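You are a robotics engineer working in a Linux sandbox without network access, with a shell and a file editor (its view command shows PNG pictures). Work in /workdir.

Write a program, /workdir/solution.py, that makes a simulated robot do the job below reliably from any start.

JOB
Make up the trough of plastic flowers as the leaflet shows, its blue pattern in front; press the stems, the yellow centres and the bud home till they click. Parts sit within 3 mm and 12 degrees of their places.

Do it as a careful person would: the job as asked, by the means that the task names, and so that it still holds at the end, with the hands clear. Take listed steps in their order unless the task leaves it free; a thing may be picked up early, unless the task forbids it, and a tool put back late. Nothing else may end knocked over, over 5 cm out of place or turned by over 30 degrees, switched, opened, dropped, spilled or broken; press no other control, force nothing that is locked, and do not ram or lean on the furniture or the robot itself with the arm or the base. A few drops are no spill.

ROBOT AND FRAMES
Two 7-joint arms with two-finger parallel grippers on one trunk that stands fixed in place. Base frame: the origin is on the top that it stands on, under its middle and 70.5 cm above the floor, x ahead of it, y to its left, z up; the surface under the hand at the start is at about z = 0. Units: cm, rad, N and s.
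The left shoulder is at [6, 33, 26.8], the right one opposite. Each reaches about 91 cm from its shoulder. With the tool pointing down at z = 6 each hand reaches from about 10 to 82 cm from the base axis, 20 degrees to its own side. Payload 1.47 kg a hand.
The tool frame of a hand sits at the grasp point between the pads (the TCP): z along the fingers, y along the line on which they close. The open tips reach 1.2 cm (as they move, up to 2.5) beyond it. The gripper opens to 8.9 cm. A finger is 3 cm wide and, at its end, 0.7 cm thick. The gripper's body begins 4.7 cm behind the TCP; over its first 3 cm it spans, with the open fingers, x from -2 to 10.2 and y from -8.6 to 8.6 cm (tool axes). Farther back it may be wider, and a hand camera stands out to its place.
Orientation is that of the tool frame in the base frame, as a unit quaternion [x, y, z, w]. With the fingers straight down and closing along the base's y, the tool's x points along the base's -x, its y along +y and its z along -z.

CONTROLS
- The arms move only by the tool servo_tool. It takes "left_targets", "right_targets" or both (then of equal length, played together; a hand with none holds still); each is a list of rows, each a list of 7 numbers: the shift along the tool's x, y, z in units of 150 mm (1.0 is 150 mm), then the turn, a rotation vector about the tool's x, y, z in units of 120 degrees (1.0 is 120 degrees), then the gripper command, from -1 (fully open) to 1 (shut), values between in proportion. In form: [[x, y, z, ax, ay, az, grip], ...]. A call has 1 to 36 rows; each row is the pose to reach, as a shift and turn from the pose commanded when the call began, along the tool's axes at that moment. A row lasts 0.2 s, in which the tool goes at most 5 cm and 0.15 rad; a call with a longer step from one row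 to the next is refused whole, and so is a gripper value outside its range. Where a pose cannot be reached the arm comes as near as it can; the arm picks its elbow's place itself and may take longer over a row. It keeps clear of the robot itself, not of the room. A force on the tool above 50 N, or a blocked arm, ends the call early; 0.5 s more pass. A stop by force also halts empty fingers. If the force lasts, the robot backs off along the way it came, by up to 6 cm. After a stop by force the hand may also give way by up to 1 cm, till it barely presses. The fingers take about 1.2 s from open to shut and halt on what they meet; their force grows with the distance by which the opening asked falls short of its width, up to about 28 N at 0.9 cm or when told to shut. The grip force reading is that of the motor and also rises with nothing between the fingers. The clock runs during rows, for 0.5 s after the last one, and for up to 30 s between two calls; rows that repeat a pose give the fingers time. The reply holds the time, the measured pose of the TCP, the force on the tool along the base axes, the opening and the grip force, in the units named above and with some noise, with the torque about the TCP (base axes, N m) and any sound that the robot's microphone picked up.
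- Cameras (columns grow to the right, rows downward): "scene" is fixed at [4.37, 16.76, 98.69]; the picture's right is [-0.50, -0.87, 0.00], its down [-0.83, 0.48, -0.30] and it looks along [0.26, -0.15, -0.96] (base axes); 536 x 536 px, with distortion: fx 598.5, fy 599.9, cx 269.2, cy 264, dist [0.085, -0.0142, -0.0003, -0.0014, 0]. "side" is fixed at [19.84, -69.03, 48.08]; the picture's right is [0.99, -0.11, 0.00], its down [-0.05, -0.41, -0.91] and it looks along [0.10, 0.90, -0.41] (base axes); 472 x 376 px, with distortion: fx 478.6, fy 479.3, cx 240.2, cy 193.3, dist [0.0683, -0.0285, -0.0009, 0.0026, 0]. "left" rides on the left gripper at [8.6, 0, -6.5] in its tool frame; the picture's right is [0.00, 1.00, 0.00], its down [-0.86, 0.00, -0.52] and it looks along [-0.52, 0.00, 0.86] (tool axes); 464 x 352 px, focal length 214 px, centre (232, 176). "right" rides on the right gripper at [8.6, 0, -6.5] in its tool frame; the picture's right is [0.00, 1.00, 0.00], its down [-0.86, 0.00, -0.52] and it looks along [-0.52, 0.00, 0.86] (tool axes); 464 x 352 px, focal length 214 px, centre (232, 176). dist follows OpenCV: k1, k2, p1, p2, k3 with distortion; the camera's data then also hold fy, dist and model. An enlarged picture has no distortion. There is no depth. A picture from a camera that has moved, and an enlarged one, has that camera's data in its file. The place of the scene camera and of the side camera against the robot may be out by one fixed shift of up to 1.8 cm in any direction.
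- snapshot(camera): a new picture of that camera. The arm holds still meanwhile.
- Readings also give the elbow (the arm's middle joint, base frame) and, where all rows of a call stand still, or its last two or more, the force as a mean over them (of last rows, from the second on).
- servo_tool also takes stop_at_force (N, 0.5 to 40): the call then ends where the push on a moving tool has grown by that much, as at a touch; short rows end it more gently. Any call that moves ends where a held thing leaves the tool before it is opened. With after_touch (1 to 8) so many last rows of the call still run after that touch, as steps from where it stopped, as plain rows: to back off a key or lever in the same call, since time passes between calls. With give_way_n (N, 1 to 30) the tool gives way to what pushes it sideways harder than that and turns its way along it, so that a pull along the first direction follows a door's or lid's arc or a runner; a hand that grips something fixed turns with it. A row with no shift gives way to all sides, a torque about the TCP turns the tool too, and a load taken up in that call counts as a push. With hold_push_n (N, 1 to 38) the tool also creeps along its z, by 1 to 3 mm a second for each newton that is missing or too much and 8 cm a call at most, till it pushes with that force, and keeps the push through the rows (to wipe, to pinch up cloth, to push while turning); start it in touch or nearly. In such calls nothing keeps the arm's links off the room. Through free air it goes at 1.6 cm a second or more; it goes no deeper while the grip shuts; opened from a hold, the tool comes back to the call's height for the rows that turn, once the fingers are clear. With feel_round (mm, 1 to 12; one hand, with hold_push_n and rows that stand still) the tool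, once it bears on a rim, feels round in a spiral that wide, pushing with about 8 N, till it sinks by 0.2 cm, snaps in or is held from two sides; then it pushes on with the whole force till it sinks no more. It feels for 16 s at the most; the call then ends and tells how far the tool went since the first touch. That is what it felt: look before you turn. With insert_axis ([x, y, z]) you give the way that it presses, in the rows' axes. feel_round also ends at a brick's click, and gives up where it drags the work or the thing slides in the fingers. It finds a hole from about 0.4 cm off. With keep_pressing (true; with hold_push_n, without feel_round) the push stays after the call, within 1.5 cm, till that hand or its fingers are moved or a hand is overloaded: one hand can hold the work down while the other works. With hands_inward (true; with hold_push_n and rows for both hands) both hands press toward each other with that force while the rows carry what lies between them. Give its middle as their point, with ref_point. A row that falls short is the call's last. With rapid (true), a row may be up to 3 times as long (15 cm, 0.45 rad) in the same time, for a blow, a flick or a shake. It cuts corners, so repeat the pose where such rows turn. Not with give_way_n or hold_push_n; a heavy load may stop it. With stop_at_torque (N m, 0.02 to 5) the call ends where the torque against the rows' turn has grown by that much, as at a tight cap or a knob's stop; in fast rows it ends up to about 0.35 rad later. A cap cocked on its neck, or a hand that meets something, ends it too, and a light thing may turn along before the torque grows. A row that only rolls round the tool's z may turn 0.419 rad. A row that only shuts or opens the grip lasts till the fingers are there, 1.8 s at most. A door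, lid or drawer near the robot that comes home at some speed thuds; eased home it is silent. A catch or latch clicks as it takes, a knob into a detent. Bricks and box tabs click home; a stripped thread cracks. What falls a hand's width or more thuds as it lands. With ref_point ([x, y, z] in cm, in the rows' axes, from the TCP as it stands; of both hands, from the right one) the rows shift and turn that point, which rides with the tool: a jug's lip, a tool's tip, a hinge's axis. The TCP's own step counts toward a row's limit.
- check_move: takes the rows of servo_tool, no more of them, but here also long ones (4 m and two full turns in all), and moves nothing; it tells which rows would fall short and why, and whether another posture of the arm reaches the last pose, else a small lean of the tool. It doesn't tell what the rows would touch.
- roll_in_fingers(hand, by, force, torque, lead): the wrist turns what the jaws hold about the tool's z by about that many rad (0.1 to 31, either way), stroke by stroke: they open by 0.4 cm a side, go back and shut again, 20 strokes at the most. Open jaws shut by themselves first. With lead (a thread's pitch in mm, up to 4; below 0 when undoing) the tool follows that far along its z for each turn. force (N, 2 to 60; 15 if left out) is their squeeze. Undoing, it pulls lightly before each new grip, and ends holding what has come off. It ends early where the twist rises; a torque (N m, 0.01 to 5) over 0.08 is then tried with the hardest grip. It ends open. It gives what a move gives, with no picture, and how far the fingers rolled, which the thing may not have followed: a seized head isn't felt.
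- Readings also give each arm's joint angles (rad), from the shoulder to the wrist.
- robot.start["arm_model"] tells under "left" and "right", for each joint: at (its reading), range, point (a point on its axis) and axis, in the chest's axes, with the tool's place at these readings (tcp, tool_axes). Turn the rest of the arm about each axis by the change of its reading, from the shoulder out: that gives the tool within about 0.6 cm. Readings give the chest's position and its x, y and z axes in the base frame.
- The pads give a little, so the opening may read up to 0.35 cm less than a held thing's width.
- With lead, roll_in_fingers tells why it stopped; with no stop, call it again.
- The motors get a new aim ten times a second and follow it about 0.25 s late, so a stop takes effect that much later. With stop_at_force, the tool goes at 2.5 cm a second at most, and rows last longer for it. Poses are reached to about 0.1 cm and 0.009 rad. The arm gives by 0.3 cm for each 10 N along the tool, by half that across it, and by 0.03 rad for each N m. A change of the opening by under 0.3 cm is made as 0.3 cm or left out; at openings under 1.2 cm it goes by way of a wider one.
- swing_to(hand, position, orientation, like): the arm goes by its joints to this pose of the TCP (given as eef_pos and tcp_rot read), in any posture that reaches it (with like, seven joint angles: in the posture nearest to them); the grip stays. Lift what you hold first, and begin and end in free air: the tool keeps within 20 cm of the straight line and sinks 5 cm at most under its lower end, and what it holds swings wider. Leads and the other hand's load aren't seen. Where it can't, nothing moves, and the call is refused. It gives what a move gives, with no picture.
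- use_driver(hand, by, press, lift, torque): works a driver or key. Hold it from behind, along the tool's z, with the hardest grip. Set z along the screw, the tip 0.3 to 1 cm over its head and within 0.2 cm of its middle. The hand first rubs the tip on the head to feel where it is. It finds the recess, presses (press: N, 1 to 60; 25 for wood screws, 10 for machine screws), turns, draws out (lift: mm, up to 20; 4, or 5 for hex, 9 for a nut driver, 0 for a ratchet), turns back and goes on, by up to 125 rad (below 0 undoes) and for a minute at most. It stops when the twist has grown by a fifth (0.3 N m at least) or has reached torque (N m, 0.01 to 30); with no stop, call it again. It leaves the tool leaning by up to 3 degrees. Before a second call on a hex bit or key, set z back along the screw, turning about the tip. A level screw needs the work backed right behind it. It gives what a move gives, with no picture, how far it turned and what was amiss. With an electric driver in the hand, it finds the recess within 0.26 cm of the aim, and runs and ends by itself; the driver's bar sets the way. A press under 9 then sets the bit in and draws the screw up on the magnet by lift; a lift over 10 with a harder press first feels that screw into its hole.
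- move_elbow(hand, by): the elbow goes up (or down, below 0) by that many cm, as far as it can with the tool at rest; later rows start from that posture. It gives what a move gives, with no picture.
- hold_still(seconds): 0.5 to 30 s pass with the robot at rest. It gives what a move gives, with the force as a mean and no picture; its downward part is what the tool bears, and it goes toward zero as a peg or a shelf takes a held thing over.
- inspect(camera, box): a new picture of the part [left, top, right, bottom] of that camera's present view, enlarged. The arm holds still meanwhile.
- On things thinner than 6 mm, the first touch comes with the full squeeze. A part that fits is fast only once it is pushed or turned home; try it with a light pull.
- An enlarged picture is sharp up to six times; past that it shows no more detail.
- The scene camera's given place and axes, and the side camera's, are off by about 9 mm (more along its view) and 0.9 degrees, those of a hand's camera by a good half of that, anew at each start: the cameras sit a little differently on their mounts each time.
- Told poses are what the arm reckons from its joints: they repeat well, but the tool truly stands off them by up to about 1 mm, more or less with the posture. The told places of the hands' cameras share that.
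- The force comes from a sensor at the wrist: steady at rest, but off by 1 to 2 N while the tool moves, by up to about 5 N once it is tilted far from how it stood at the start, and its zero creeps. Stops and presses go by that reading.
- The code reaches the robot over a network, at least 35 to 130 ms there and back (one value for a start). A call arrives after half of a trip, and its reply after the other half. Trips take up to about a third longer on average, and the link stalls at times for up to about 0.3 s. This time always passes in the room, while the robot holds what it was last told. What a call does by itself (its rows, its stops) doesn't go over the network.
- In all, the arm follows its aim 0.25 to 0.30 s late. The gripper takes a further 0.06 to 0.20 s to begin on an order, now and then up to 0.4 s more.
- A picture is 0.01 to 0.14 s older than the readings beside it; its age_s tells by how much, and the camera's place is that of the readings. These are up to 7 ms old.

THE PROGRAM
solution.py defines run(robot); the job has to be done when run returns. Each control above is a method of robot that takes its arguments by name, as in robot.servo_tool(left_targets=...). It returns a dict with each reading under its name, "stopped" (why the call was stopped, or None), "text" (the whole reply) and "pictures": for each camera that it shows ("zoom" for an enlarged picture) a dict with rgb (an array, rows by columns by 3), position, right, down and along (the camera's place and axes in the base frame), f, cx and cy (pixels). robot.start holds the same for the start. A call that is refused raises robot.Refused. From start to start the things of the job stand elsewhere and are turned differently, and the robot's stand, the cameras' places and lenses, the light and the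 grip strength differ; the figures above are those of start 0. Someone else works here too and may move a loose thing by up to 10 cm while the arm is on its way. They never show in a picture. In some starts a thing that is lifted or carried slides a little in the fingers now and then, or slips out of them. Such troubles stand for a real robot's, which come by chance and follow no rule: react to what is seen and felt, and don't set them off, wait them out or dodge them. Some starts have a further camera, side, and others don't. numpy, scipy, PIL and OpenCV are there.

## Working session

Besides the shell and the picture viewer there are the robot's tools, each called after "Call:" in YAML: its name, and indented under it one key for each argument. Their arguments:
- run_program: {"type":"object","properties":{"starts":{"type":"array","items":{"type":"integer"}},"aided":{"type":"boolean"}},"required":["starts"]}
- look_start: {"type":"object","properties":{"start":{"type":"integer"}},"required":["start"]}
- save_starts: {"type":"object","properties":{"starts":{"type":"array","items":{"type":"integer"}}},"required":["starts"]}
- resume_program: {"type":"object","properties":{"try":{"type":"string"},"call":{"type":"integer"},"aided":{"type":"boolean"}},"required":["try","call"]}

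Start 0 reads:
time: 0.0
left_eef_pos: [36.95, 13.03, 35.59]
left_tcp_rot: [0.0, 1.0, 0.0, 0.001]
left_contact_force: [0.0, 0.0, 0.0]
left_torque: [0.0, 0.0, 0.0]
left_finger_gap: 8.87
left_grasp_force: 0.1
left_joint angles: [1.065, -0.405, -0.386, 2.037, -0.15, 1.482, -2.421]
left_elbow: [4.29, 40.11, 55.71]
right_eef_pos: [37.35, -11.81, 36.06]
right_tcp_rot: [0.0, 1.0, 0.0, 0.0]
right_contact_force: [0.0, 0.0, 0.0]
right_torque: [0.0, 0.0, 0.0]
right_finger_gap: 8.87
right_grasp_force: 0.1
right_joint angles: [1.04, -0.36, -0.358, 1.995, -0.124, 1.485, -2.426]
right_elbow: [4.71, -38.89, 56.0]
chest position: [0.01, -0.01, 26.8]
chest axes: [[1.0, 0.0, 0.0], [0.0, 1.0, 0.0], [0.0, 0.0, 1.0]]
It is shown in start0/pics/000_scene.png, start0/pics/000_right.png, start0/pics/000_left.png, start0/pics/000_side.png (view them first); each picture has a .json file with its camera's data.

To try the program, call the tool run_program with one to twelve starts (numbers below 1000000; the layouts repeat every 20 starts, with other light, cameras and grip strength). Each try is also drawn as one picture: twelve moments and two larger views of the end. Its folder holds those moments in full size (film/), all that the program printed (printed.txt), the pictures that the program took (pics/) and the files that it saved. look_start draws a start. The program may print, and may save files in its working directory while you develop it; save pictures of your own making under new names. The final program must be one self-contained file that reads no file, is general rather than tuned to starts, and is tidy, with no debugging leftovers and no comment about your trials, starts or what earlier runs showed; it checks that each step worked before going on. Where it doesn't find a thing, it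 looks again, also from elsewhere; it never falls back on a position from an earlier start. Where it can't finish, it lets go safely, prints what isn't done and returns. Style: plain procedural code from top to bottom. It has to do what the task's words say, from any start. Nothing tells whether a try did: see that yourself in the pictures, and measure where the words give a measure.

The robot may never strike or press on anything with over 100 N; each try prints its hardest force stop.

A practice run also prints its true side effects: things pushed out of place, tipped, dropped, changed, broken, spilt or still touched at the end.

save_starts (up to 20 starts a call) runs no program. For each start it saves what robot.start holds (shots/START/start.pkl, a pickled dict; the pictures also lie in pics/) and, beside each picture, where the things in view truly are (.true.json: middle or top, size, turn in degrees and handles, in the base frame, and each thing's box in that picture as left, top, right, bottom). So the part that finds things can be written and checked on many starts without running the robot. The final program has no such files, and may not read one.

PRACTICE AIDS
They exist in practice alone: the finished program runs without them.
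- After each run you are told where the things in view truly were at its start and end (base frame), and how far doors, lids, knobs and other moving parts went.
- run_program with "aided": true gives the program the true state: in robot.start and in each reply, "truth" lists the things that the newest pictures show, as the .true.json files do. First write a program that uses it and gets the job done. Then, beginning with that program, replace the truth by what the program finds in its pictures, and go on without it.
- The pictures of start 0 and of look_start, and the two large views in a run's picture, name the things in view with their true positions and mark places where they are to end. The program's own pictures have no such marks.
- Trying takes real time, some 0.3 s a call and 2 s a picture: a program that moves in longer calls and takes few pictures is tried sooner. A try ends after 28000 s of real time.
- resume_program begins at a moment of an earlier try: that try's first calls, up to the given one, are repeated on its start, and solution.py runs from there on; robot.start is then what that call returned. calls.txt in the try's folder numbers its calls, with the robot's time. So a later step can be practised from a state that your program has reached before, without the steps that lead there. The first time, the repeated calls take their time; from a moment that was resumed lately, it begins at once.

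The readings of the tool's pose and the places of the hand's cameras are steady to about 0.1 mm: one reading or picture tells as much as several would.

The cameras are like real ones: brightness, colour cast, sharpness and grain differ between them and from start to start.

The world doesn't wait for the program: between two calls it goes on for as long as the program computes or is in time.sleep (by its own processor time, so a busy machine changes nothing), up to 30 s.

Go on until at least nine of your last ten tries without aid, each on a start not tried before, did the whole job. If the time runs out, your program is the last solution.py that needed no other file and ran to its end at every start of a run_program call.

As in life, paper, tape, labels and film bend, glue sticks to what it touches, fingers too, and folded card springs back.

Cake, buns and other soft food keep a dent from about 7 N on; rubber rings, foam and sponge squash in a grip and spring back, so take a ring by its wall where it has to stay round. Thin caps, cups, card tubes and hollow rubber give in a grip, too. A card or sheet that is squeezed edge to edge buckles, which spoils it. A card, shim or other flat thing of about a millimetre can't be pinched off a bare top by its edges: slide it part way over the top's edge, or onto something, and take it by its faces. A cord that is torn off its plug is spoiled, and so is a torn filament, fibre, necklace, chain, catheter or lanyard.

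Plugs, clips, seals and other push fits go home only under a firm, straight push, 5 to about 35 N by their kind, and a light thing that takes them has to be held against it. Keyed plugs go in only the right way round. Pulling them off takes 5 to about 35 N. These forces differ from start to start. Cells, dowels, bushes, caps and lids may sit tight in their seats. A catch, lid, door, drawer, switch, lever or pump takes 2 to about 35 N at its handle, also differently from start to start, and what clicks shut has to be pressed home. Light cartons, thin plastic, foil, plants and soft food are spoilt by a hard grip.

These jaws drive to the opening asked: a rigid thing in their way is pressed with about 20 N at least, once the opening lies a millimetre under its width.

```bash
cd /workdir; ls -laR . | head -50; cat start0/pics/*.json; nproc; free -g; python3 -c "import sys,cv2,scipy,numpy;print(sys.version,cv2.__version__,scipy.__version__,numpy.__version__)"; pip list 2>/dev/null
```

```text
.:
total 16
drwxr-xr-x  4 agent agent 4096 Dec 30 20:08 .
drwxr-xr-x 22 root  root  4096 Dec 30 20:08 ..
drwxr-xr-x  2 agent agent 4096 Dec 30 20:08 pics
drwxr-xr-x  3 agent agent 4096 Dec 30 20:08 start0

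./pics:
total 8
drwxr-xr-x 2 agent agent 4096 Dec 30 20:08 .
drwxr-xr-x 4 agent agent 4096 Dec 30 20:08 ..

./start0:
total 12
drwxr-xr-x 3 agent agent 4096 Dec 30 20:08 .
drwxr-xr-x 4 agent agent 4096 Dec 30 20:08 ..
drwxr-xr-x 2 agent agent 4096 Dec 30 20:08 pics

./start0/pics:
total 1320
drwxr-xr-x 2 agent agent   4096 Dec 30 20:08 .
drwxr-xr-x 3 agent agent   4096 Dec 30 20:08 ..
-rw-r--r-- 1 agent agent    191 Jan  1  1970 000_left.json
-rw-r--r-- 1 agent agent 273934 Jan  1  1970 000_left.png
-rw-r--r-- 1 agent agent    194 Jan  1  1970 000_right.json
-rw-r--r-- 1 agent agent 271937 Jan  1  1970 000_right.png
-rw-r--r-- 1 agent agent    274 Jan  1  1970 000_scene.json
-rw-r--r-- 1 agent agent 479971 Jan  1  1970 000_scene.png
-rw-r--r-- 1 agent agent    274 Jan  1  1970 000_side.json
-rw-r--r-- 1 agent agent 291866 Jan  1  1970 000_side.png
{"position": [28.28, 12.96, 42.17], "right": [-0.0002, 1.0, -0.0017], "down": [0.855, 0.0011, 0.5187], "along": [0.5187, -0.0014, -0.855], "f": 213.5, "cx": 232.0, "cy": 176.0, "age_s": 0.02}{"position": [28.72, -11.74, 42.51], "right": [0.0002, 1.0, -0.0008], "down": [0.8551, 0.0002, 0.5184], "along": [0.5184, -0.0008, -0.8551], "f": 213.5, "cx": 232.0, "cy": 176.0, "age_s": 0.019}{"position": [4.37, 16.76, 98.69], "right": [-0.4978, -0.8673, 0.0], "down": [-0.8285, 0.4756, -0.2956], "along": [0.2564, -0.1472, -0.9553], "f": 598.5, "cx": 269.2, "cy": 264.0, "fy": 599.9, "dist": [0.085, -0.0142, -0.0003, -0.0014, 0], "model": "radial", "age_s": 0.014}{"position": [19.84, -69.03, 48.08], "right": [0.9939, -0.1101, 0.0], "down": [-0.0456, -0.4114, -0.9103], "along": [0.1003, 0.9048, -0.414], "f": 478.6, "cx": 240.2, "cy": 193.3, "fy": 479.3, "dist": [0.0683, -0.0285, -0.0009, 0.0026, 0], "model": "radial", "age_s": 0.035}2
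               total        used        free      shared  buff/cache   available
Mem:               3           0           3           0           0           3
Swap:              0           0           0
3.13.15 (main, Aug  5 2026, 12:25:43) [GCC 15.3.0] 4.12.0 1.16.1 2.3.5
```

View /workdir/start0/pics/000_scene.png

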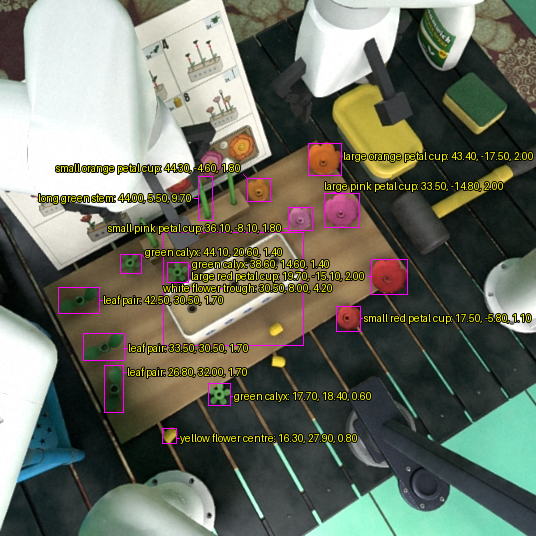

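View /workdir/start0/pics/000_right.png

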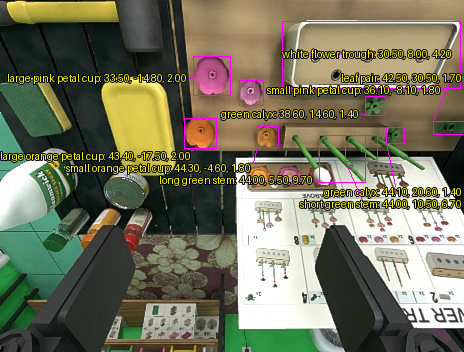

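View /workdir/start0/pics/000_left.png

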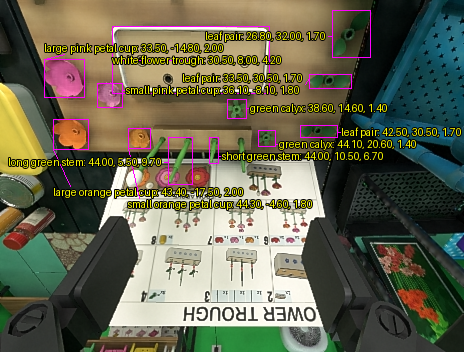

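View /workdir/start0/pics/000_side.png

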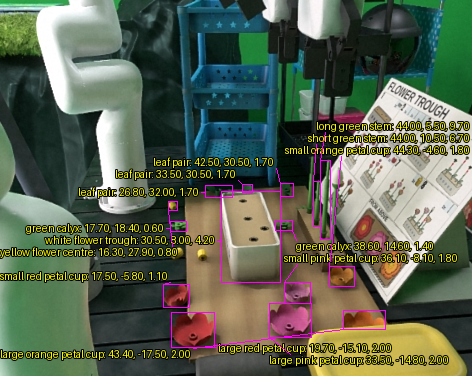

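Call:
save_starts:
  starts: [0,1,2,3,4,5,6,7,8,9,10,11,12,13,14,15,16,17,18,19]

```text
shots/0: start.pkl, pics/000_scene.true.json, pics/000_right.true.json, pics/000_left.true.json, pics/000_side.true.json
shots/1: start.pkl, pics/000_scene.true.json, pics/000_right.true.json, pics/000_left.true.json, pics/000_side.true.json
shots/2: start.pkl, pics/000_scene.true.json, pics/000_right.true.json, pics/000_left.true.json, pics/000_side.true.json
shots/3: start.pkl, pics/000_scene.true.json, pics/000_right.true.json, pics/000_left.true.json, pics/000_side.true.json
shots/4: start.pkl, pics/000_scene.true.json, pics/000_right.true.json, pics/000_left.true.json, pics/000_side.true.json
shots/5: start.pkl, pics/000_scene.true.json, pics/000_right.true.json, pics/000_left.true.json, pics/000_side.true.json
shots/6: start.pkl, pics/000_scene.true.json, pics/000_right.true.json, pics/000_left.true.json, pics/000_side.true.json
shots/7: start.pkl, pics/000_scene.true.json, pics/000_right.true.json, pics/000_left.true.json, pics/000_side.true.json
shots/8: start.pkl, pics/000_scene.true.json, pics/000_right.true.json, pics/000_left.true.json, pics/000_side.true.json
shots/9: start.pkl, pics/000_scene.true.json, pics/000_right.true.json, pics/000_left.true.json, pics/000_side.true.json
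shots/10: start.pkl, pics/000_scene.true.json, pics/000_right.true.json, pics/000_left.true.json, pics/000_side.true.json
shots/11: start.pkl, pics/000_scene.true.json, pics/000_right.true.json, pics/000_left.true.json, pics/000_side.true.json
shots/12: start.pkl, pics/000_scene.true.json, pics/000_right.true.json, pics/000_left.true.json, pics/000_side.true.json
shots/13: start.pkl, pics/000_scene.true.json, pics/000_right.true.json, pics/000_left.true.json, pics/000_side.true.json
shots/14: start.pkl, pics/000_scene.true.json, pics/000_right.true.json, pics/000_left.true.json, pics/000_side.true.json
shots/15: start.pkl, pics/000_scene.true.json, pics/000_right.true.json, pics/000_left.true.json, pics/000_side.true.json
shots/16: start.pkl, pics/000_scene.true.json, pics/000_right.true.json, pics/000_left.true.json, pics/000_side.true.json
shots/17: start.pkl, pics/000_scene.true.json, pics/000_right.true.json, pics/000_left.true.json, pics/000_side.true.json
shots/18: start.pkl, pics/000_scene.true.json, pics/000_right.true.json, pics/000_left.true.json, pics/000_side.true.json
shots/19: start.pkl, pics/000_scene.true.json, pics/000_right.true.json, pics/000_left.true.json, pics/000_side.true.json
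```

Call:
look_start:
  start: 1

```text
time: 0.0
left_eef_pos: [27.5, 79.95, 37.63]
left_tcp_rot: [-0.001, 1.0, -0.001, 0.0]
left_contact_force: [0.0, 0.0, 0.0]
left_torque: [0.0, 0.0, 0.0]
left_finger_gap: 8.89
left_grasp_force: 0.1
left_joint angles: [-1.162, 0.155, 0.023, 1.426, -0.003, 1.562, 2.004]
left_elbow: [9.99, 41.89, 54.89]
right_eef_pos: [46.23, -1.33, 29.28]
right_tcp_rot: [-0.001, 1.0, 0.0, 0.0]
right_contact_force: [0.0, 0.0, 0.0]
right_torque: [0.0, 0.0, 0.0]
right_finger_gap: 8.89
right_grasp_force: 0.1
right_joint angles: [0.473, 0.115, 0.206, 1.719, -0.024, 1.309, -2.459]
right_elbow: [13.0, -28.2, 55.3]
chest position: [-0.0, 0.01, 26.8]
chest axes: [[1.0, 0.0, 0.0], [0.0, 1.0, 0.0], [0.0, 0.0, 1.0]]
pictures: runs/002_start1/pics/000_scene.png, runs/002_start1/pics/000_right.png, runs/002_start1/pics/000_left.png, runs/002_start1/pics/000_side.png
```

```bash
cd /workdir; ls shots/0 shots/0/pics; for c in scene right left side; do echo == $c; cat shots/0/pics/000_$c.true.json; echo; done; python3 -c "
import pickle
s=pickle.load(open('shots/0/start.pkl','rb'))
for k,v in s.items():
    if k!='pictures': print(k,v)
    else:
        for c,p in v.items(): print(c,{a:(b if a!='rgb' else b.shape) for a,b in p.items()})
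"
```

```text
shots/0:
pics
start.pkl

shots/0/pics:
000_left.json
000_left.png
000_left.true.json
000_right.json
000_right.png
000_right.true.json
000_scene.json
000_scene.png
000_scene.true.json
000_side.json
000_side.png
000_side.true.json
== scene
{"time_s": 0.0, "things": [{"name": "white flower trough", "centre": [30.5, 8.0, 4.2], "size": [21.5, 8.2, 6.8], "yaw": -90.0, "tilt": 0, "foot_top_z": [0.8, 7.6], "box": [163, 232, 303, 345]}, {"name": "leaf pair", "centre": [26.8, 32.0, 1.7], "size": [7.2, 2.3, 1.7], "yaw": -34.0, "tilt": 0, "foot_top_z": [0.8, 2.5], "box": [104, 365, 123, 412]}, {"name": "green calyx", "centre": [17.7, 18.4, 0.6], "size": [3.1, 3.1, 1.2], "yaw": -109.0, "tilt": 0, "foot_top_z": [0.0, 1.2], "box": [208, 383, 230, 405]}, {"name": "large red petal cup", "centre": [19.7, -15.1, 2.0], "size": [6.0, 5.7, 2.3], "yaw": 63.0, "tilt": 0, "foot_top_z": [0.8, 3.1], "box": [371, 259, 407, 294]}, {"name": "small red petal cup", "centre": [17.5, -5.8, 1.1], "size": [4.1, 3.9, 1.9], "yaw": -162.0, "tilt": 16, "foot_top_z": [-0.5, 2.7], "box": [336, 306, 360, 331]}, {"name": "leaf pair", "centre": [33.5, 30.5, 1.7], "size": [7.2, 2.3, 1.7], "yaw": -90.0, "tilt": 0, "foot_top_z": [0.8, 2.5], "box": [83, 333, 124, 360]}, {"name": "green calyx", "centre": [38.6, 14.6, 1.4], "size": [3.1, 3.1, 1.2], "yaw": 44.0, "tilt": 0, "foot_top_z": [0.8, 2.0], "box": [167, 262, 188, 282]}, {"name": "large pink petal cup", "centre": [33.5, -14.8, 2.0], "size": [6.0, 5.7, 2.3], "yaw": -90.0, "tilt": 0, "foot_top_z": [0.8, 3.1], "box": [324, 193, 359, 227]}, {"name": "small pink petal cup", "centre": [36.1, -8.1, 1.8], "size": [4.1, 3.9, 1.9], "yaw": -5.0, "tilt": 0, "foot_top_z": [0.8, 2.7], "box": [288, 207, 312, 230]}, {"name": "leaf pair", "centre": [42.5, 30.5, 1.7],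 "size": [7.2, 2.3, 1.7], "yaw": -90.0, "tilt": 0, "foot_top_z": [0.8, 2.5], "box": [58, 287, 99, 313]}, {"name": "green calyx", "centre": [44.1, 20.6, 1.4], "size": [3.1, 3.1, 1.2], "yaw": -63.0, "tilt": 0, "foot_top_z": [0.8, 2.0], "box": [120, 254, 141, 273]}, {"name": "large orange petal cup", "centre": [43.4, -17.5, 2.0], "size": [6.0, 5.7, 2.3], "yaw": 9.0, "tilt": 0, "foot_top_z": [0.8, 3.1], "box": [308, 143, 341, 175]}, {"name": "small orange petal cup", "centre": [44.3, -4.6, 1.8], "size": [4.1, 3.9, 1.9], "yaw": 23.0, "tilt": 0, "foot_top_z": [0.8, 2.7], "box": [247, 178, 270, 201]}, {"name": "short green stem", "centre": [44.0, 10.5, 6.7], "size": [1.4, 1.4, 11.8], "yaw": 0.0, "tilt": 0, "foot_top_z": [0.8, 12.6]}, {"name": "yellow flower centre", "centre": [16.3, 27.9, 0.8], "size": [1.6, 1.6, 2.0], "yaw": -163.0, "tilt": 90, "foot_top_z": [-0.3, 1.9], "box": [162, 428, 176, 443]}, {"name": "long green stem", "centre": [44.0, 5.5, 9.7], "size": [1.4, 1.4, 17.8], "yaw": 0.0, "tilt": 0, "foot_top_z": [0.8, 18.6], "box": [198, 176, 212, 220]}]}
== right
{"time_s": 0.0, "things": [{"name": "white flower trough", "centre": [30.5, 8.0, 4.2], "size": [21.5, 8.2, 6.8], "yaw": -90.0, "tilt": 0, "foot_top_z": [0.8, 7.6], "box": [282, 21, 460, 88]}, {"name": "leaf pair", "centre": [26.8, 32.0, 1.7], "size": [7.2, 2.3, 1.7], "yaw": -34.0, "tilt": 0, "foot_top_z": [0.8, 2.5]}, {"name": "green calyx", "centre": [17.7, 18.4, 0.6], "size": [3.1, 3.1, 1.2], "yaw": -109.0, "tilt": 0, "foot_top_z": [0.0, 1.2]}, {"name": "large red petal cup", "centre": [19.7, -15.1, 2.0], "size": [6.0, 5.7, 2.3], "yaw": 63.0, "tilt": 0, "foot_top_z": [0.8, 3.1]}, {"name": "small red petal cup", "centre": [17.5, -5.8, 1.1], "size": [4.1, 3.9, 1.9], "yaw": -162.0, "tilt": 16, "foot_top_z": [-0.5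, 2.7]}, {"name": "leaf pair", "centre": [33.5, 30.5, 1.7], "size": [7.2, 2.3, 1.7], "yaw": -90.0, "tilt": 0, "foot_top_z": [0.8, 2.5]}, {"name": "green calyx", "centre": [38.6, 14.6, 1.4], "size": [3.1, 3.1, 1.2], "yaw": 44.0, "tilt": 0, "foot_top_z": [0.8, 2.0], "box": [365, 96, 385, 115]}, {"name": "large pink petal cup", "centre": [33.5, -14.8, 2.0], "size": [6.0, 5.7, 2.3], "yaw": -90.0, "tilt": 0, "foot_top_z": [0.8, 3.1], "box": [193, 56, 230, 95]}, {"name": "small pink petal cup", "centre": [36.1, -8.1, 1.8], "size": [4.1, 3.9, 1.9], "yaw": -5.0, "tilt": 0, "foot_top_z": [0.8, 2.7], "box": [239, 80, 263, 105]}, {"name": "leaf pair", "centre": [42.5, 30.5, 1.7], "size": [7.2, 2.3, 1.7], "yaw": -90.0, "tilt": 0, "foot_top_z": [0.8, 2.5], "box": [433, 121, 464, 134]}, {"name": "green calyx", "centre": [44.1, 20.6, 1.4], "size": [3.1, 3.1, 1.2], "yaw": -63.0, "tilt": 0, "foot_top_z": [0.8, 2.0], "box": [386, 127, 404, 143]}, {"name": "large orange petal cup", "centre": [43.4, -17.5, 2.0], "size": [6.0, 5.7, 2.3], "yaw": 9.0, "tilt": 0, "foot_top_z": [0.8, 3.1], "box": [184, 118, 216, 148]}, {"name": "small orange petal cup", "centre": [44.3, -4.6, 1.8], "size": [4.1, 3.9, 1.9], "yaw": 23.0, "tilt": 0, "foot_top_z": [0.8, 2.7], "box": [257, 126, 278, 147]}, {"name": "short green stem", "centre": [44.0, 10.5, 6.7], "size": [1.4, 1.4, 11.8], "yaw": 0.0, "tilt": 0, "foot_top_z": [0.8, 12.6], "box": [345, 135, 377, 161]}, {"name": "yellow flower centre", "centre": [16.3, 27.9, 0.8], "size": [1.6, 1.6, 2.0], "yaw": -163.0, "tilt": 90, "foot_top_z": [-0.3, 1.9]}, {"name": "long green stem", "centre": [44.0, 5.5, 9.7], "size": [1.4, 1.4, 17.8], "yaw": 0.0, "tilt": 0, "foot_top_z": [0.8, 18.6], "box": [319, 135, 365, 182]}]}
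== left
{"time_s": 0.0, "things": [{"name": "white flower trough", "centre": [30.5, 8.0, 4.2], "size": [21.5, 8.2, 6.8], "yaw": -90.0, "tilt": 0, "foot_top_z": [0.8, 7.6], "box": [112, 26, 269, 93]}, {"name": "leaf pair", "centre": [26.8, 32.0, 1.7], "size": [7.2, 2.3, 1.7], "yaw": -34.0, "tilt": 0, "foot_top_z": [0.8, 2.5], "box": [332, 10, 370, 57]}, {"name": "green calyx", "centre": [17.7, 18.4, 0.6], "size": [3.1, 3.1, 1.2], "yaw": -109.0, "tilt": 0, "foot_top_z": [0.0, 1.2]}, {"name": "large red petal cup", "centre": [19.7, -15.1, 2.0], "size": [6.0, 5.7, 2.3], "yaw": 63.0, "tilt": 0, "foot_top_z": [0.8, 3.1]}, {"name": "small red petal cup", "centre": [17.5, -5.8, 1.1], "size": [4.1, 3.9, 1.9], "yaw": -162.0, "tilt": 16, "foot_top_z": [-0.5, 2.7]}, {"name": "leaf pair", "centre": [33.5, 30.5, 1.7], "size": [7.2, 2.3, 1.7], "yaw": -90.0, "tilt": 0, "foot_top_z": [0.8, 2.5], "box": [309, 74, 351, 88]}, {"name": "green calyx", "centre": [38.6, 14.6, 1.4], "size": [3.1, 3.1, 1.2], "yaw": 44.0, "tilt": 0, "foot_top_z": [0.8, 2.0], "box": [227, 99, 246, 118]}, {"name": "large pink petal cup", "centre": [33.5, -14.8, 2.0], "size": [6.0, 5.7, 2.3], "yaw": -90.0, "tilt": 0, "foot_top_z": [0.8, 3.1], "box": [44, 59, 84, 97]}, {"name": "small pink petal cup", "centre": [36.1, -8.1, 1.8], "size": [4.1, 3.9, 1.9], "yaw": -5.0, "tilt": 0, "foot_top_z": [0.8, 2.7], "box": [97, 83, 122, 107]}, {"name": "leaf pair", "centre": [42.5, 30.5, 1.7], "size": [7.2, 2.3, 1.7], "yaw": -90.0, "tilt": 0, "foot_top_z": [0.8, 2.5], "box": [300, 125, 337, 137]}, {"name": "green calyx", "centre": [44.1, 20.6, 1.4], "size": [3.1, 3.1, 1.2], "yaw": -63.0, "tilt": 0, "foot_top_z": [0.8, 2.0], "box": [258, 130, 275, 146]}, {"name": "large orange petal cup", "centre": [43.4, -17.5, 2.0], "size": [6.0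, 5.7, 2.3], "yaw": 9.0, "tilt": 0, "foot_top_z": [0.8, 3.1], "box": [53, 119, 88, 149]}, {"name": "small orange petal cup", "centre": [44.3, -4.6, 1.8], "size": [4.1, 3.9, 1.9], "yaw": 23.0, "tilt": 0, "foot_top_z": [0.8, 2.7], "box": [128, 128, 150, 148]}, {"name": "short green stem", "centre": [44.0, 10.5, 6.7], "size": [1.4, 1.4, 11.8], "yaw": 0.0, "tilt": 0, "foot_top_z": [0.8, 12.6], "box": [209, 137, 218, 163]}, {"name": "yellow flower centre", "centre": [16.3, 27.9, 0.8], "size": [1.6, 1.6, 2.0], "yaw": -163.0, "tilt": 90, "foot_top_z": [-0.3, 1.9]}, {"name": "long green stem", "centre": [44.0, 5.5, 9.7], "size": [1.4, 1.4, 17.8], "yaw": 0.0, "tilt": 0, "foot_top_z": [0.8, 18.6], "box": [168, 137, 192, 184]}]}
== side
{"time_s": 0.0, "things": [{"name": "white flower trough", "centre": [30.5, 8.0, 4.2], "size": [21.5, 8.2, 6.8], "yaw": -90.0, "tilt": 0, "foot_top_z": [0.8, 7.6], "box": [221, 191, 280, 282]}, {"name": "leaf pair", "centre": [26.8, 32.0, 1.7], "size": [7.2, 2.3, 1.7], "yaw": -34.0, "tilt": 0, "foot_top_z": [0.8, 2.5], "box": [205, 185, 232, 197]}, {"name": "green calyx", "centre": [17.7, 18.4, 0.6], "size": [3.1, 3.1, 1.2], "yaw": -109.0, "tilt": 0, "foot_top_z": [0.0, 1.2], "box": [170, 221, 186, 231]}, {"name": "large red petal cup", "centre": [19.7, -15.1, 2.0], "size": [6.0, 5.7, 2.3], "yaw": 63.0, "tilt": 0, "foot_top_z": [0.8, 3.1], "box": [171, 312, 214, 347]}, {"name": "small red petal cup", "centre": [17.5, -5.8, 1.1], "size": [4.1, 3.9, 1.9], "yaw": -162.0, "tilt": 16, "foot_top_z": [-0.5, 2.7], "box": [163, 284, 189, 307]}, {"name": "leaf pair", "centre": [33.5, 30.5, 1.7], "size": [7.2, 2.3, 1.7], "yaw": -90.0, "tilt": 0, "foot_top_z": [0.8, 2.5], "box": [242, 184, 252, 192]}, {"name": "green calyx", "centre": [38.6, 14.6, 1.4], "size":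 [3.1, 3.1, 1.2], "yaw": 44.0, "tilt": 0, "foot_top_z": [0.8, 2.0], "box": [275, 220, 292, 230]}, {"name": "large pink petal cup", "centre": [33.5, -14.8, 2.0], "size": [6.0, 5.7, 2.3], "yaw": -90.0, "tilt": 0, "foot_top_z": [0.8, 3.1], "box": [269, 303, 311, 337]}, {"name": "small pink petal cup", "centre": [36.1, -8.1, 1.8], "size": [4.1, 3.9, 1.9], "yaw": -5.0, "tilt": 0, "foot_top_z": [0.8, 2.7], "box": [284, 282, 310, 303]}, {"name": "leaf pair", "centre": [42.5, 30.5, 1.7], "size": [7.2, 2.3, 1.7], "yaw": -90.0, "tilt": 0, "foot_top_z": [0.8, 2.5], "box": [280, 183, 293, 196]}, {"name": "green calyx", "centre": [44.1, 20.6, 1.4], "size": [3.1, 3.1, 1.2], "yaw": -63.0, "tilt": 0, "foot_top_z": [0.8, 2.0]}, {"name": "large orange petal cup", "centre": [43.4, -17.5, 2.0], "size": [6.0, 5.7, 2.3], "yaw": 9.0, "tilt": 0, "foot_top_z": [0.8, 3.1], "box": [343, 310, 385, 329]}, {"name": "small orange petal cup", "centre": [44.3, -4.6, 1.8], "size": [4.1, 3.9, 1.9], "yaw": 23.0, "tilt": 0, "foot_top_z": [0.8, 2.7], "box": [329, 266, 354, 286]}, {"name": "short green stem", "centre": [44.0, 10.5, 6.7], "size": [1.4, 1.4, 11.8], "yaw": 0.0, "tilt": 0, "foot_top_z": [0.8, 12.6], "box": [313, 181, 320, 226]}, {"name": "yellow flower centre", "centre": [16.3, 27.9, 0.8], "size": [1.6, 1.6, 2.0], "yaw": -163.0, "tilt": 90, "foot_top_z": [-0.3, 1.9], "box": [168, 201, 177, 210]}, {"name": "long green stem", "centre": [44.0, 5.5, 9.7], "size": [1.4, 1.4, 17.8], "yaw": 0.0, "tilt": 0, "foot_top_z": [0.8, 18.6], "box": [320, 160, 330, 239]}]}
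stopped None
text time: 0.0
left_eef_pos: [36.95, 13.03, 35.59]
left_tcp_rot: [0.0, 1.0, 0.0, 0.001]
left_contact_force: [0.0, 0.0, 0.0]
left_torque: [0.0, 0.0, 0.0]
left_finger_gap: 8.87
left_grasp_force: 0.1
left_joint angles: [1.065, -0.405, -0.386, 2.037, -0.15, 1.482, -2.421]
left_elbow: [4.29, 40.11, 55.71]
right_eef_pos: [37.35, -11.81, 36.06]
right_tcp_rot: [0.0, 1.0, 0.0, 0.0]
right_contact_force: [0.0, 0.0, 0.0]
right_torque: [0.0, 0.0, 0.0]
right_finger_gap: 8.87
right_grasp_force: 0.1
right_joint angles: [1.04, -0.36, -0.358, 1.995, -0.124, 1.485, -2.426]
right_elbow: [4.71, -38.89, 56.0]
chest position: [0.01, -0.01, 26.8]
chest axes: [[1.0, 0.0, 0.0], [0.0, 1.0, 0.0], [0.0, 0.0, 1.0]]
time 0.0
left_eef_pos [36.95, 13.03, 35.59]
left_tcp_rot [0.0, 1.0, 0.0, 0.001]
left_contact_force [0.0, 0.0, 0.0]
left_torque [0.0, 0.0, 0.0]
left_finger_gap 8.87
left_grasp_force 0.1
left_joint angles [1.065, -0.405, -0.386, 2.037, -0.15, 1.482, -2.421]
left_elbow [4.29, 40.11, 55.71]
right_eef_pos [37.35, -11.81, 36.06]
right_tcp_rot [0.0, 1.0, 0.0, 0.0]
right_contact_force [0.0, 0.0, 0.0]
right_torque [0.0, 0.0, 0.0]
right_finger_gap 8.87
right_grasp_force 0.1
right_joint angles [1.04, -0.36, -0.358, 1.995, -0.124, 1.485, -2.426]
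right_elbow [4.71, -38.89, 56.0]
chest position [0.01, -0.01, 26.8]
chest axes [[1.0, 0.0, 0.0], [0.0, 1.0, 0.0], [0.0, 0.0, 1.0]]
scene {'position': array([ 4.37, 16.76, 98.69]), 'right': array([-0.4978, -0.8673,  0.    ]), 'down': array([-0.8285,  0.4756, -0.2956]), 'along': array([ 0.2564, -0.1472, -0.9553]), 'f': 598.5, 'cx': 269.2, 'cy': 264.0, 'fy': 599.9, 'dist': array([ 0.085 , -0.0142, -0.0003, -0.0014,  0.    ]), 'model': 'radial', 'age_s': 0.014, 'rgb': (536, 536, 3)}
right {'position': array([ 28.72, -11.74,  42.51]), 'right': array([ 2.e-04,  1.e+00, -8.e-04]), 'down': array([8.551e-01, 2.000e-04, 5.184e-01]), 'along': array([ 5.184e-01, -8.000e-04, -8.551e-01]), 'f': 213.5, 'cx': 232.0, 'cy': 176.0, 'age_s': 0.019, 'rgb': (352, 464, 3)}
left {'position': array([28.28, 12.96, 42.17]), 'right': array([-2.0e-04,  1.0e+00, -1.7e-03]), 'down': array([0.855 , 0.0011, 0.5187]), 'along': array([ 0.5187, -0.0014, -0.855 ]), 'f': 213.5, 'cx': 232.0, 'cy': 176.0, 'age_s': 0.02, 'rgb': (352, 464, 3)}
side {'position': array([ 19.84, -69.03,  48.08]), 'right': array([ 0.9939, -0.1101,  0.    ]), 'down': array([-0.0456, -0.4114, -0.9103]), 'along': array([ 0.1003,  0.9048, -0.414 ]), 'f': 478.6, 'cx': 240.2, 'cy': 193.3, 'fy': 479.3, 'dist': array([ 0.0683, -0.0285, -0.0009,  0.0026,  0.    ]), 'model': 'radial', 'age_s': 0.035, 'rgb': (376, 472, 3)}
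arm_model {'left': {'at': [1.06413, -0.40492, -0.38537, 2.0375, -0.1494, 1.48178, -2.42042], 'range': [[-3.05433, 3.05433], [-2.02458, 2.05949], [-3.05433, 3.05433], [-0.05236, 3.15905], [-3.05433, 3.05433], [-1.65806, 3.10669], [-3.05433, 3.05433]], 'point': [[6.0, 33.0, 0.0], [6.0, 33.0, 0.0], [0.4, 43.09, 26.93], [4.3, 40.14, 28.85], [31.2, 18.05, 33.49], [31.2, 18.05, 33.49], [36.92, 13.03, 23.8]], 'axis': [[0.0, 0.0, -1.0], [0.8744, 0.4852, 0.0], [0.1911, -0.3444, -0.9192], [0.6427, 0.7517, -0.148], [-0.7486, 0.6573, 0.0875], [0.6598, 0.7514, 0.0002], [-0.0011, 0.0007, 1.0]], 'slides': [False, False, False, False, False, False, False], 'tcp': [36.94, 13.02, 8.82], 'tool_axes': [[-1.0, -0.0006, -0.0011], [-0.0006, 1.0, -0.0007], [0.0011, -0.0007, -1.0]]}, 'right': {'at': [1.04074, -0.36006, -0.35779, 1.99439, -0.12427, 1.48597, -2.42688], 'range': [[-3.05433, 3.05433], [-2.02458, 2.05949], [-3.05433, 3.05433], [-0.05236, 3.15905], [-3.05433, 3.05433], [-1.65806, 3.10669], [-3.05433, 3.05433]], 'point': [[6.0, -33.0, 0.0], [6.0, -33.0, 0.0], [0.78, -41.91, 27.43], [4.69, -38.86, 29.16], [31.59, -16.8, 33.95], [31.59, -16.8, 33.95], [37.34, -11.82, 24.25]], 'axis': [[0.0, 0.0, 1.0], [-0.8627, 0.5057, 0.0], [-0.1781, -0.3039, 0.9359], [-0.6424, 0.7564, 0.1234], [0.7527, 0.653, -0.0839], [-0.6553, 0.7554, -0.0002], [0.0008, 0.0004, -1.0]], 'slides': [False, False, False, False, False, False, False], 'tcp': [37.35, -11.81, 9.27], 'tool_axes': [[-1.0, 0.0002, -0.0008], [0.0002, 1.0, 0.0004], [0.0008, 0.0004, -1.0]]}}
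```

View /workdir/runs/002_start1/pics/000_scene.png

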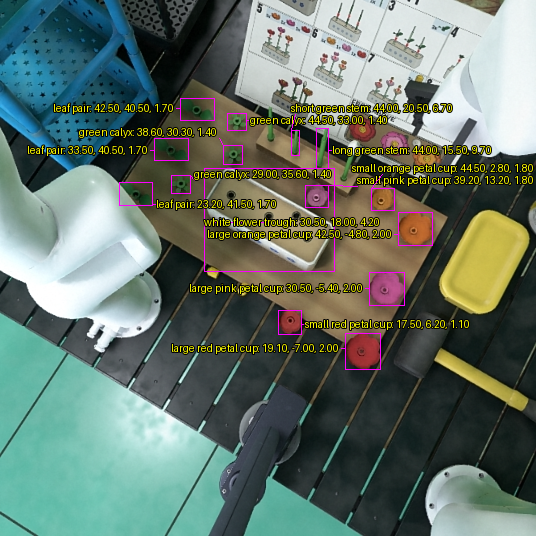

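```bash
cd /workdir; mkdir -p dev; cat > dev/mont.py <<'E'
import pickle,json,glob,numpy as np,cv2
ims=[]
for i in range(20):
    s=pickle.load(open(f'shots/{i}/start.pkl','rb'))
    p=s['pictures']['scene']
    print(i,p['rgb'].shape,p['position'],p['along'],p['f'],list(s['pictures']),s['left_eef_pos'],s['right_eef_pos'],s['chest position'])
    im=cv2.resize(p['rgb'][:,:,::-1],(480,480)).copy()
    cv2.putText(im,str(i),(5,25),0,1,(0,255,255),2)
    ims.append(im)
for k in range(2):
    a=ims[k*10:k*10+10]+[ims[0]*0]*2
    cv2.imwrite(f'dev/m{k}.png',np.vstack([np.hstack(a[j*4:j*4+4]) for j in range(3)]))
E
python3 dev/mont.py
```

```text
0 (536, 536, 3) [ 4.37 16.76 98.69] [ 0.2564 -0.1472 -0.9553] 598.5 ['scene', 'right', 'left', 'side'] [36.95, 13.03, 35.59] [37.35, -11.81, 36.06] [0.01, -0.01, 26.8]
1 (536, 536, 3) [  7.28   3.48 104.14] [ 0.1737  0.1017 -0.9795] 584.6 ['scene', 'right', 'left', 'side'] [27.5, 79.95, 37.63] [46.23, -1.33, 29.28] [-0.0, 0.01, 26.8]
2 (536, 536, 3) [ 9.14  6.66 97.16] [ 0.1858  0.0863 -0.9788] 518.0 ['scene', 'right', 'left', 'side'] [36.07, 35.88, 36.54] [39.03, 3.01, 35.16] [-0.01, 0.01, 26.81]
3 (536, 536, 3) [10.32 -0.56 97.61] [ 0.1802  0.0962 -0.9789] 571.1 ['scene', 'right', 'left', 'side'] [37.01, 33.64, 33.86] [46.26, -0.6, 31.41] [0.01, -0.01, 26.79]
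4 (536, 536, 3) [28.34 13.7  97.75] [-0.0264  0.079  -0.9965] 522.4 ['scene', 'right', 'left', 'side'] [35.05, 40.33, 34.64] [39.12, 1.77, 37.94] [0.01, -0.01, 26.8]
5 (536, 536, 3) [-8.000e-02  1.718e+01  9.393e+01] [ 0.3322 -0.135  -0.9335] 664.5 ['scene', 'right', 'left', 'side'] [40.53, 22.34, 32.7] [37.35, -11.76, 37.56] [-0.01, -0.01, 26.78]
6 (536, 536, 3) [ 9.73 -7.93 92.08] [ 0.2287  0.3491 -0.9087] 486.0 ['scene', 'right', 'left', 'side'] [33.87, 48.8, 38.02] [38.7, 6.07, 34.22] [-0.01, -0.02, 26.8]
7 (536, 536, 3) [ 2.06 -3.94 93.09] [ 0.2479  0.1314 -0.9598] 668.9 ['scene', 'right', 'left', 'side'] [38.58, 25.56, 28.16] [38.22, -8.58, 34.27] [-0.01, 0.0, 26.8]
8 (536, 536, 3) [ 7.45 12.68 96.88] [ 1.785e-01  5.000e-04 -9.839e-01] 617.6 ['scene', 'right', 'left', 'side'] [38.43, 25.76, 35.34] [38.56, -6.81, 31.6] [0.01, -0.01, 26.8]
9 (536, 536, 3) [ 8.65 19.14 98.24] [ 0.2457 -0.1509 -0.9575] 671.7 ['scene', 'right', 'left', 'side'] [39.38, 24.25, 32.42] [38.42, -7.58, 28.87] [0.01, -0.02, 26.79]
10 (536, 536, 3) [12.48 -1.01 93.48] [ 0.1624  0.1132 -0.9802] 716.1 ['scene', 'right', 'left', 'side'] [33.35, 20.55, 35.57] [38.57, -6.84, 29.97] [0.02, -0.01, 26.78]
11 (536, 536, 3) [-12.69   3.84 131.31] [ 0.304   0.0212 -0.9524] 716.1 ['scene', 'right', 'left', 'side'] [34.82, 30.44, 38.01] [38.88, -4.72, 30.36] [-0.0, 0.02, 26.81]
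12 (536, 536, 3) [-2.7   6.49 94.16] [ 0.3711  0.0485 -0.9273] 714.9 ['scene', 'right', 'left', 'side'] [39.92, 23.5, 29.47] [37.75, -10.36, 31.18] [0.01, 0.02, 26.81]
13 (536, 536, 3) [ 2.28 21.78 95.86] [ 0.2955 -0.1    -0.9501] 635.4 ['scene', 'right', 'left', 'side'] [35.63, 29.52, 38.02] [45.66, -8.13, 27.11] [-0.0, -0.0, 26.81]
14 (536, 536, 3) [ 8.83  3.59 97.92] [ 0.1645  0.0617 -0.9844] 663.4 ['scene', 'right', 'left', 'side'] [37.15, 27.69, 30.24] [38.39, -7.84, 33.65] [-0.01, -0.01, 26.79]
15 (536, 536, 3) [-0.93 29.01 92.09] [ 0.3164 -0.3151 -0.8948] 616.5 ['scene', 'right', 'left', 'side'] [34.2, 19.14, 37.34] [37.74, -10.55, 37.13] [-0.01, -0.0, 26.79]
16 (536, 536, 3) [17.06 14.89 99.88] [ 0.0935 -0.0235 -0.9953] 586.8 ['scene', 'right', 'left', 'side'] [35.26, 29.93, 34.83] [38.75, -5.39, 30.6] [0.01, 0.01, 26.81]
17 (536, 536, 3) [-12.18 -29.03  76.18] [ 0.5009  0.4468 -0.7412] 652.9 ['scene', 'right', 'left', 'side'] [34.73, 18.09, 32.96] [37.68, -10.52, 37.82] [0.01, 0.0, 26.79]
18 (536, 536, 3) [ 7.99  1.52 95.09] [ 0.2667  0.2454 -0.932 ] 712.9 ['scene', 'right', 'left', 'side'] [33.0, 41.98, 36.64] [38.88, 4.7, 33.74] [-0.02, 0.01, 26.8]
19 (536, 536, 3) [ 3.38  1.77 99.09] [ 0.2876  0.0492 -0.9565] 716.1 ['scene', 'right', 'left', 'side'] [43.65, 15.32, 27.37] [36.17, -14.81, 32.91] [-0.0, -0.0, 26.8]
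```

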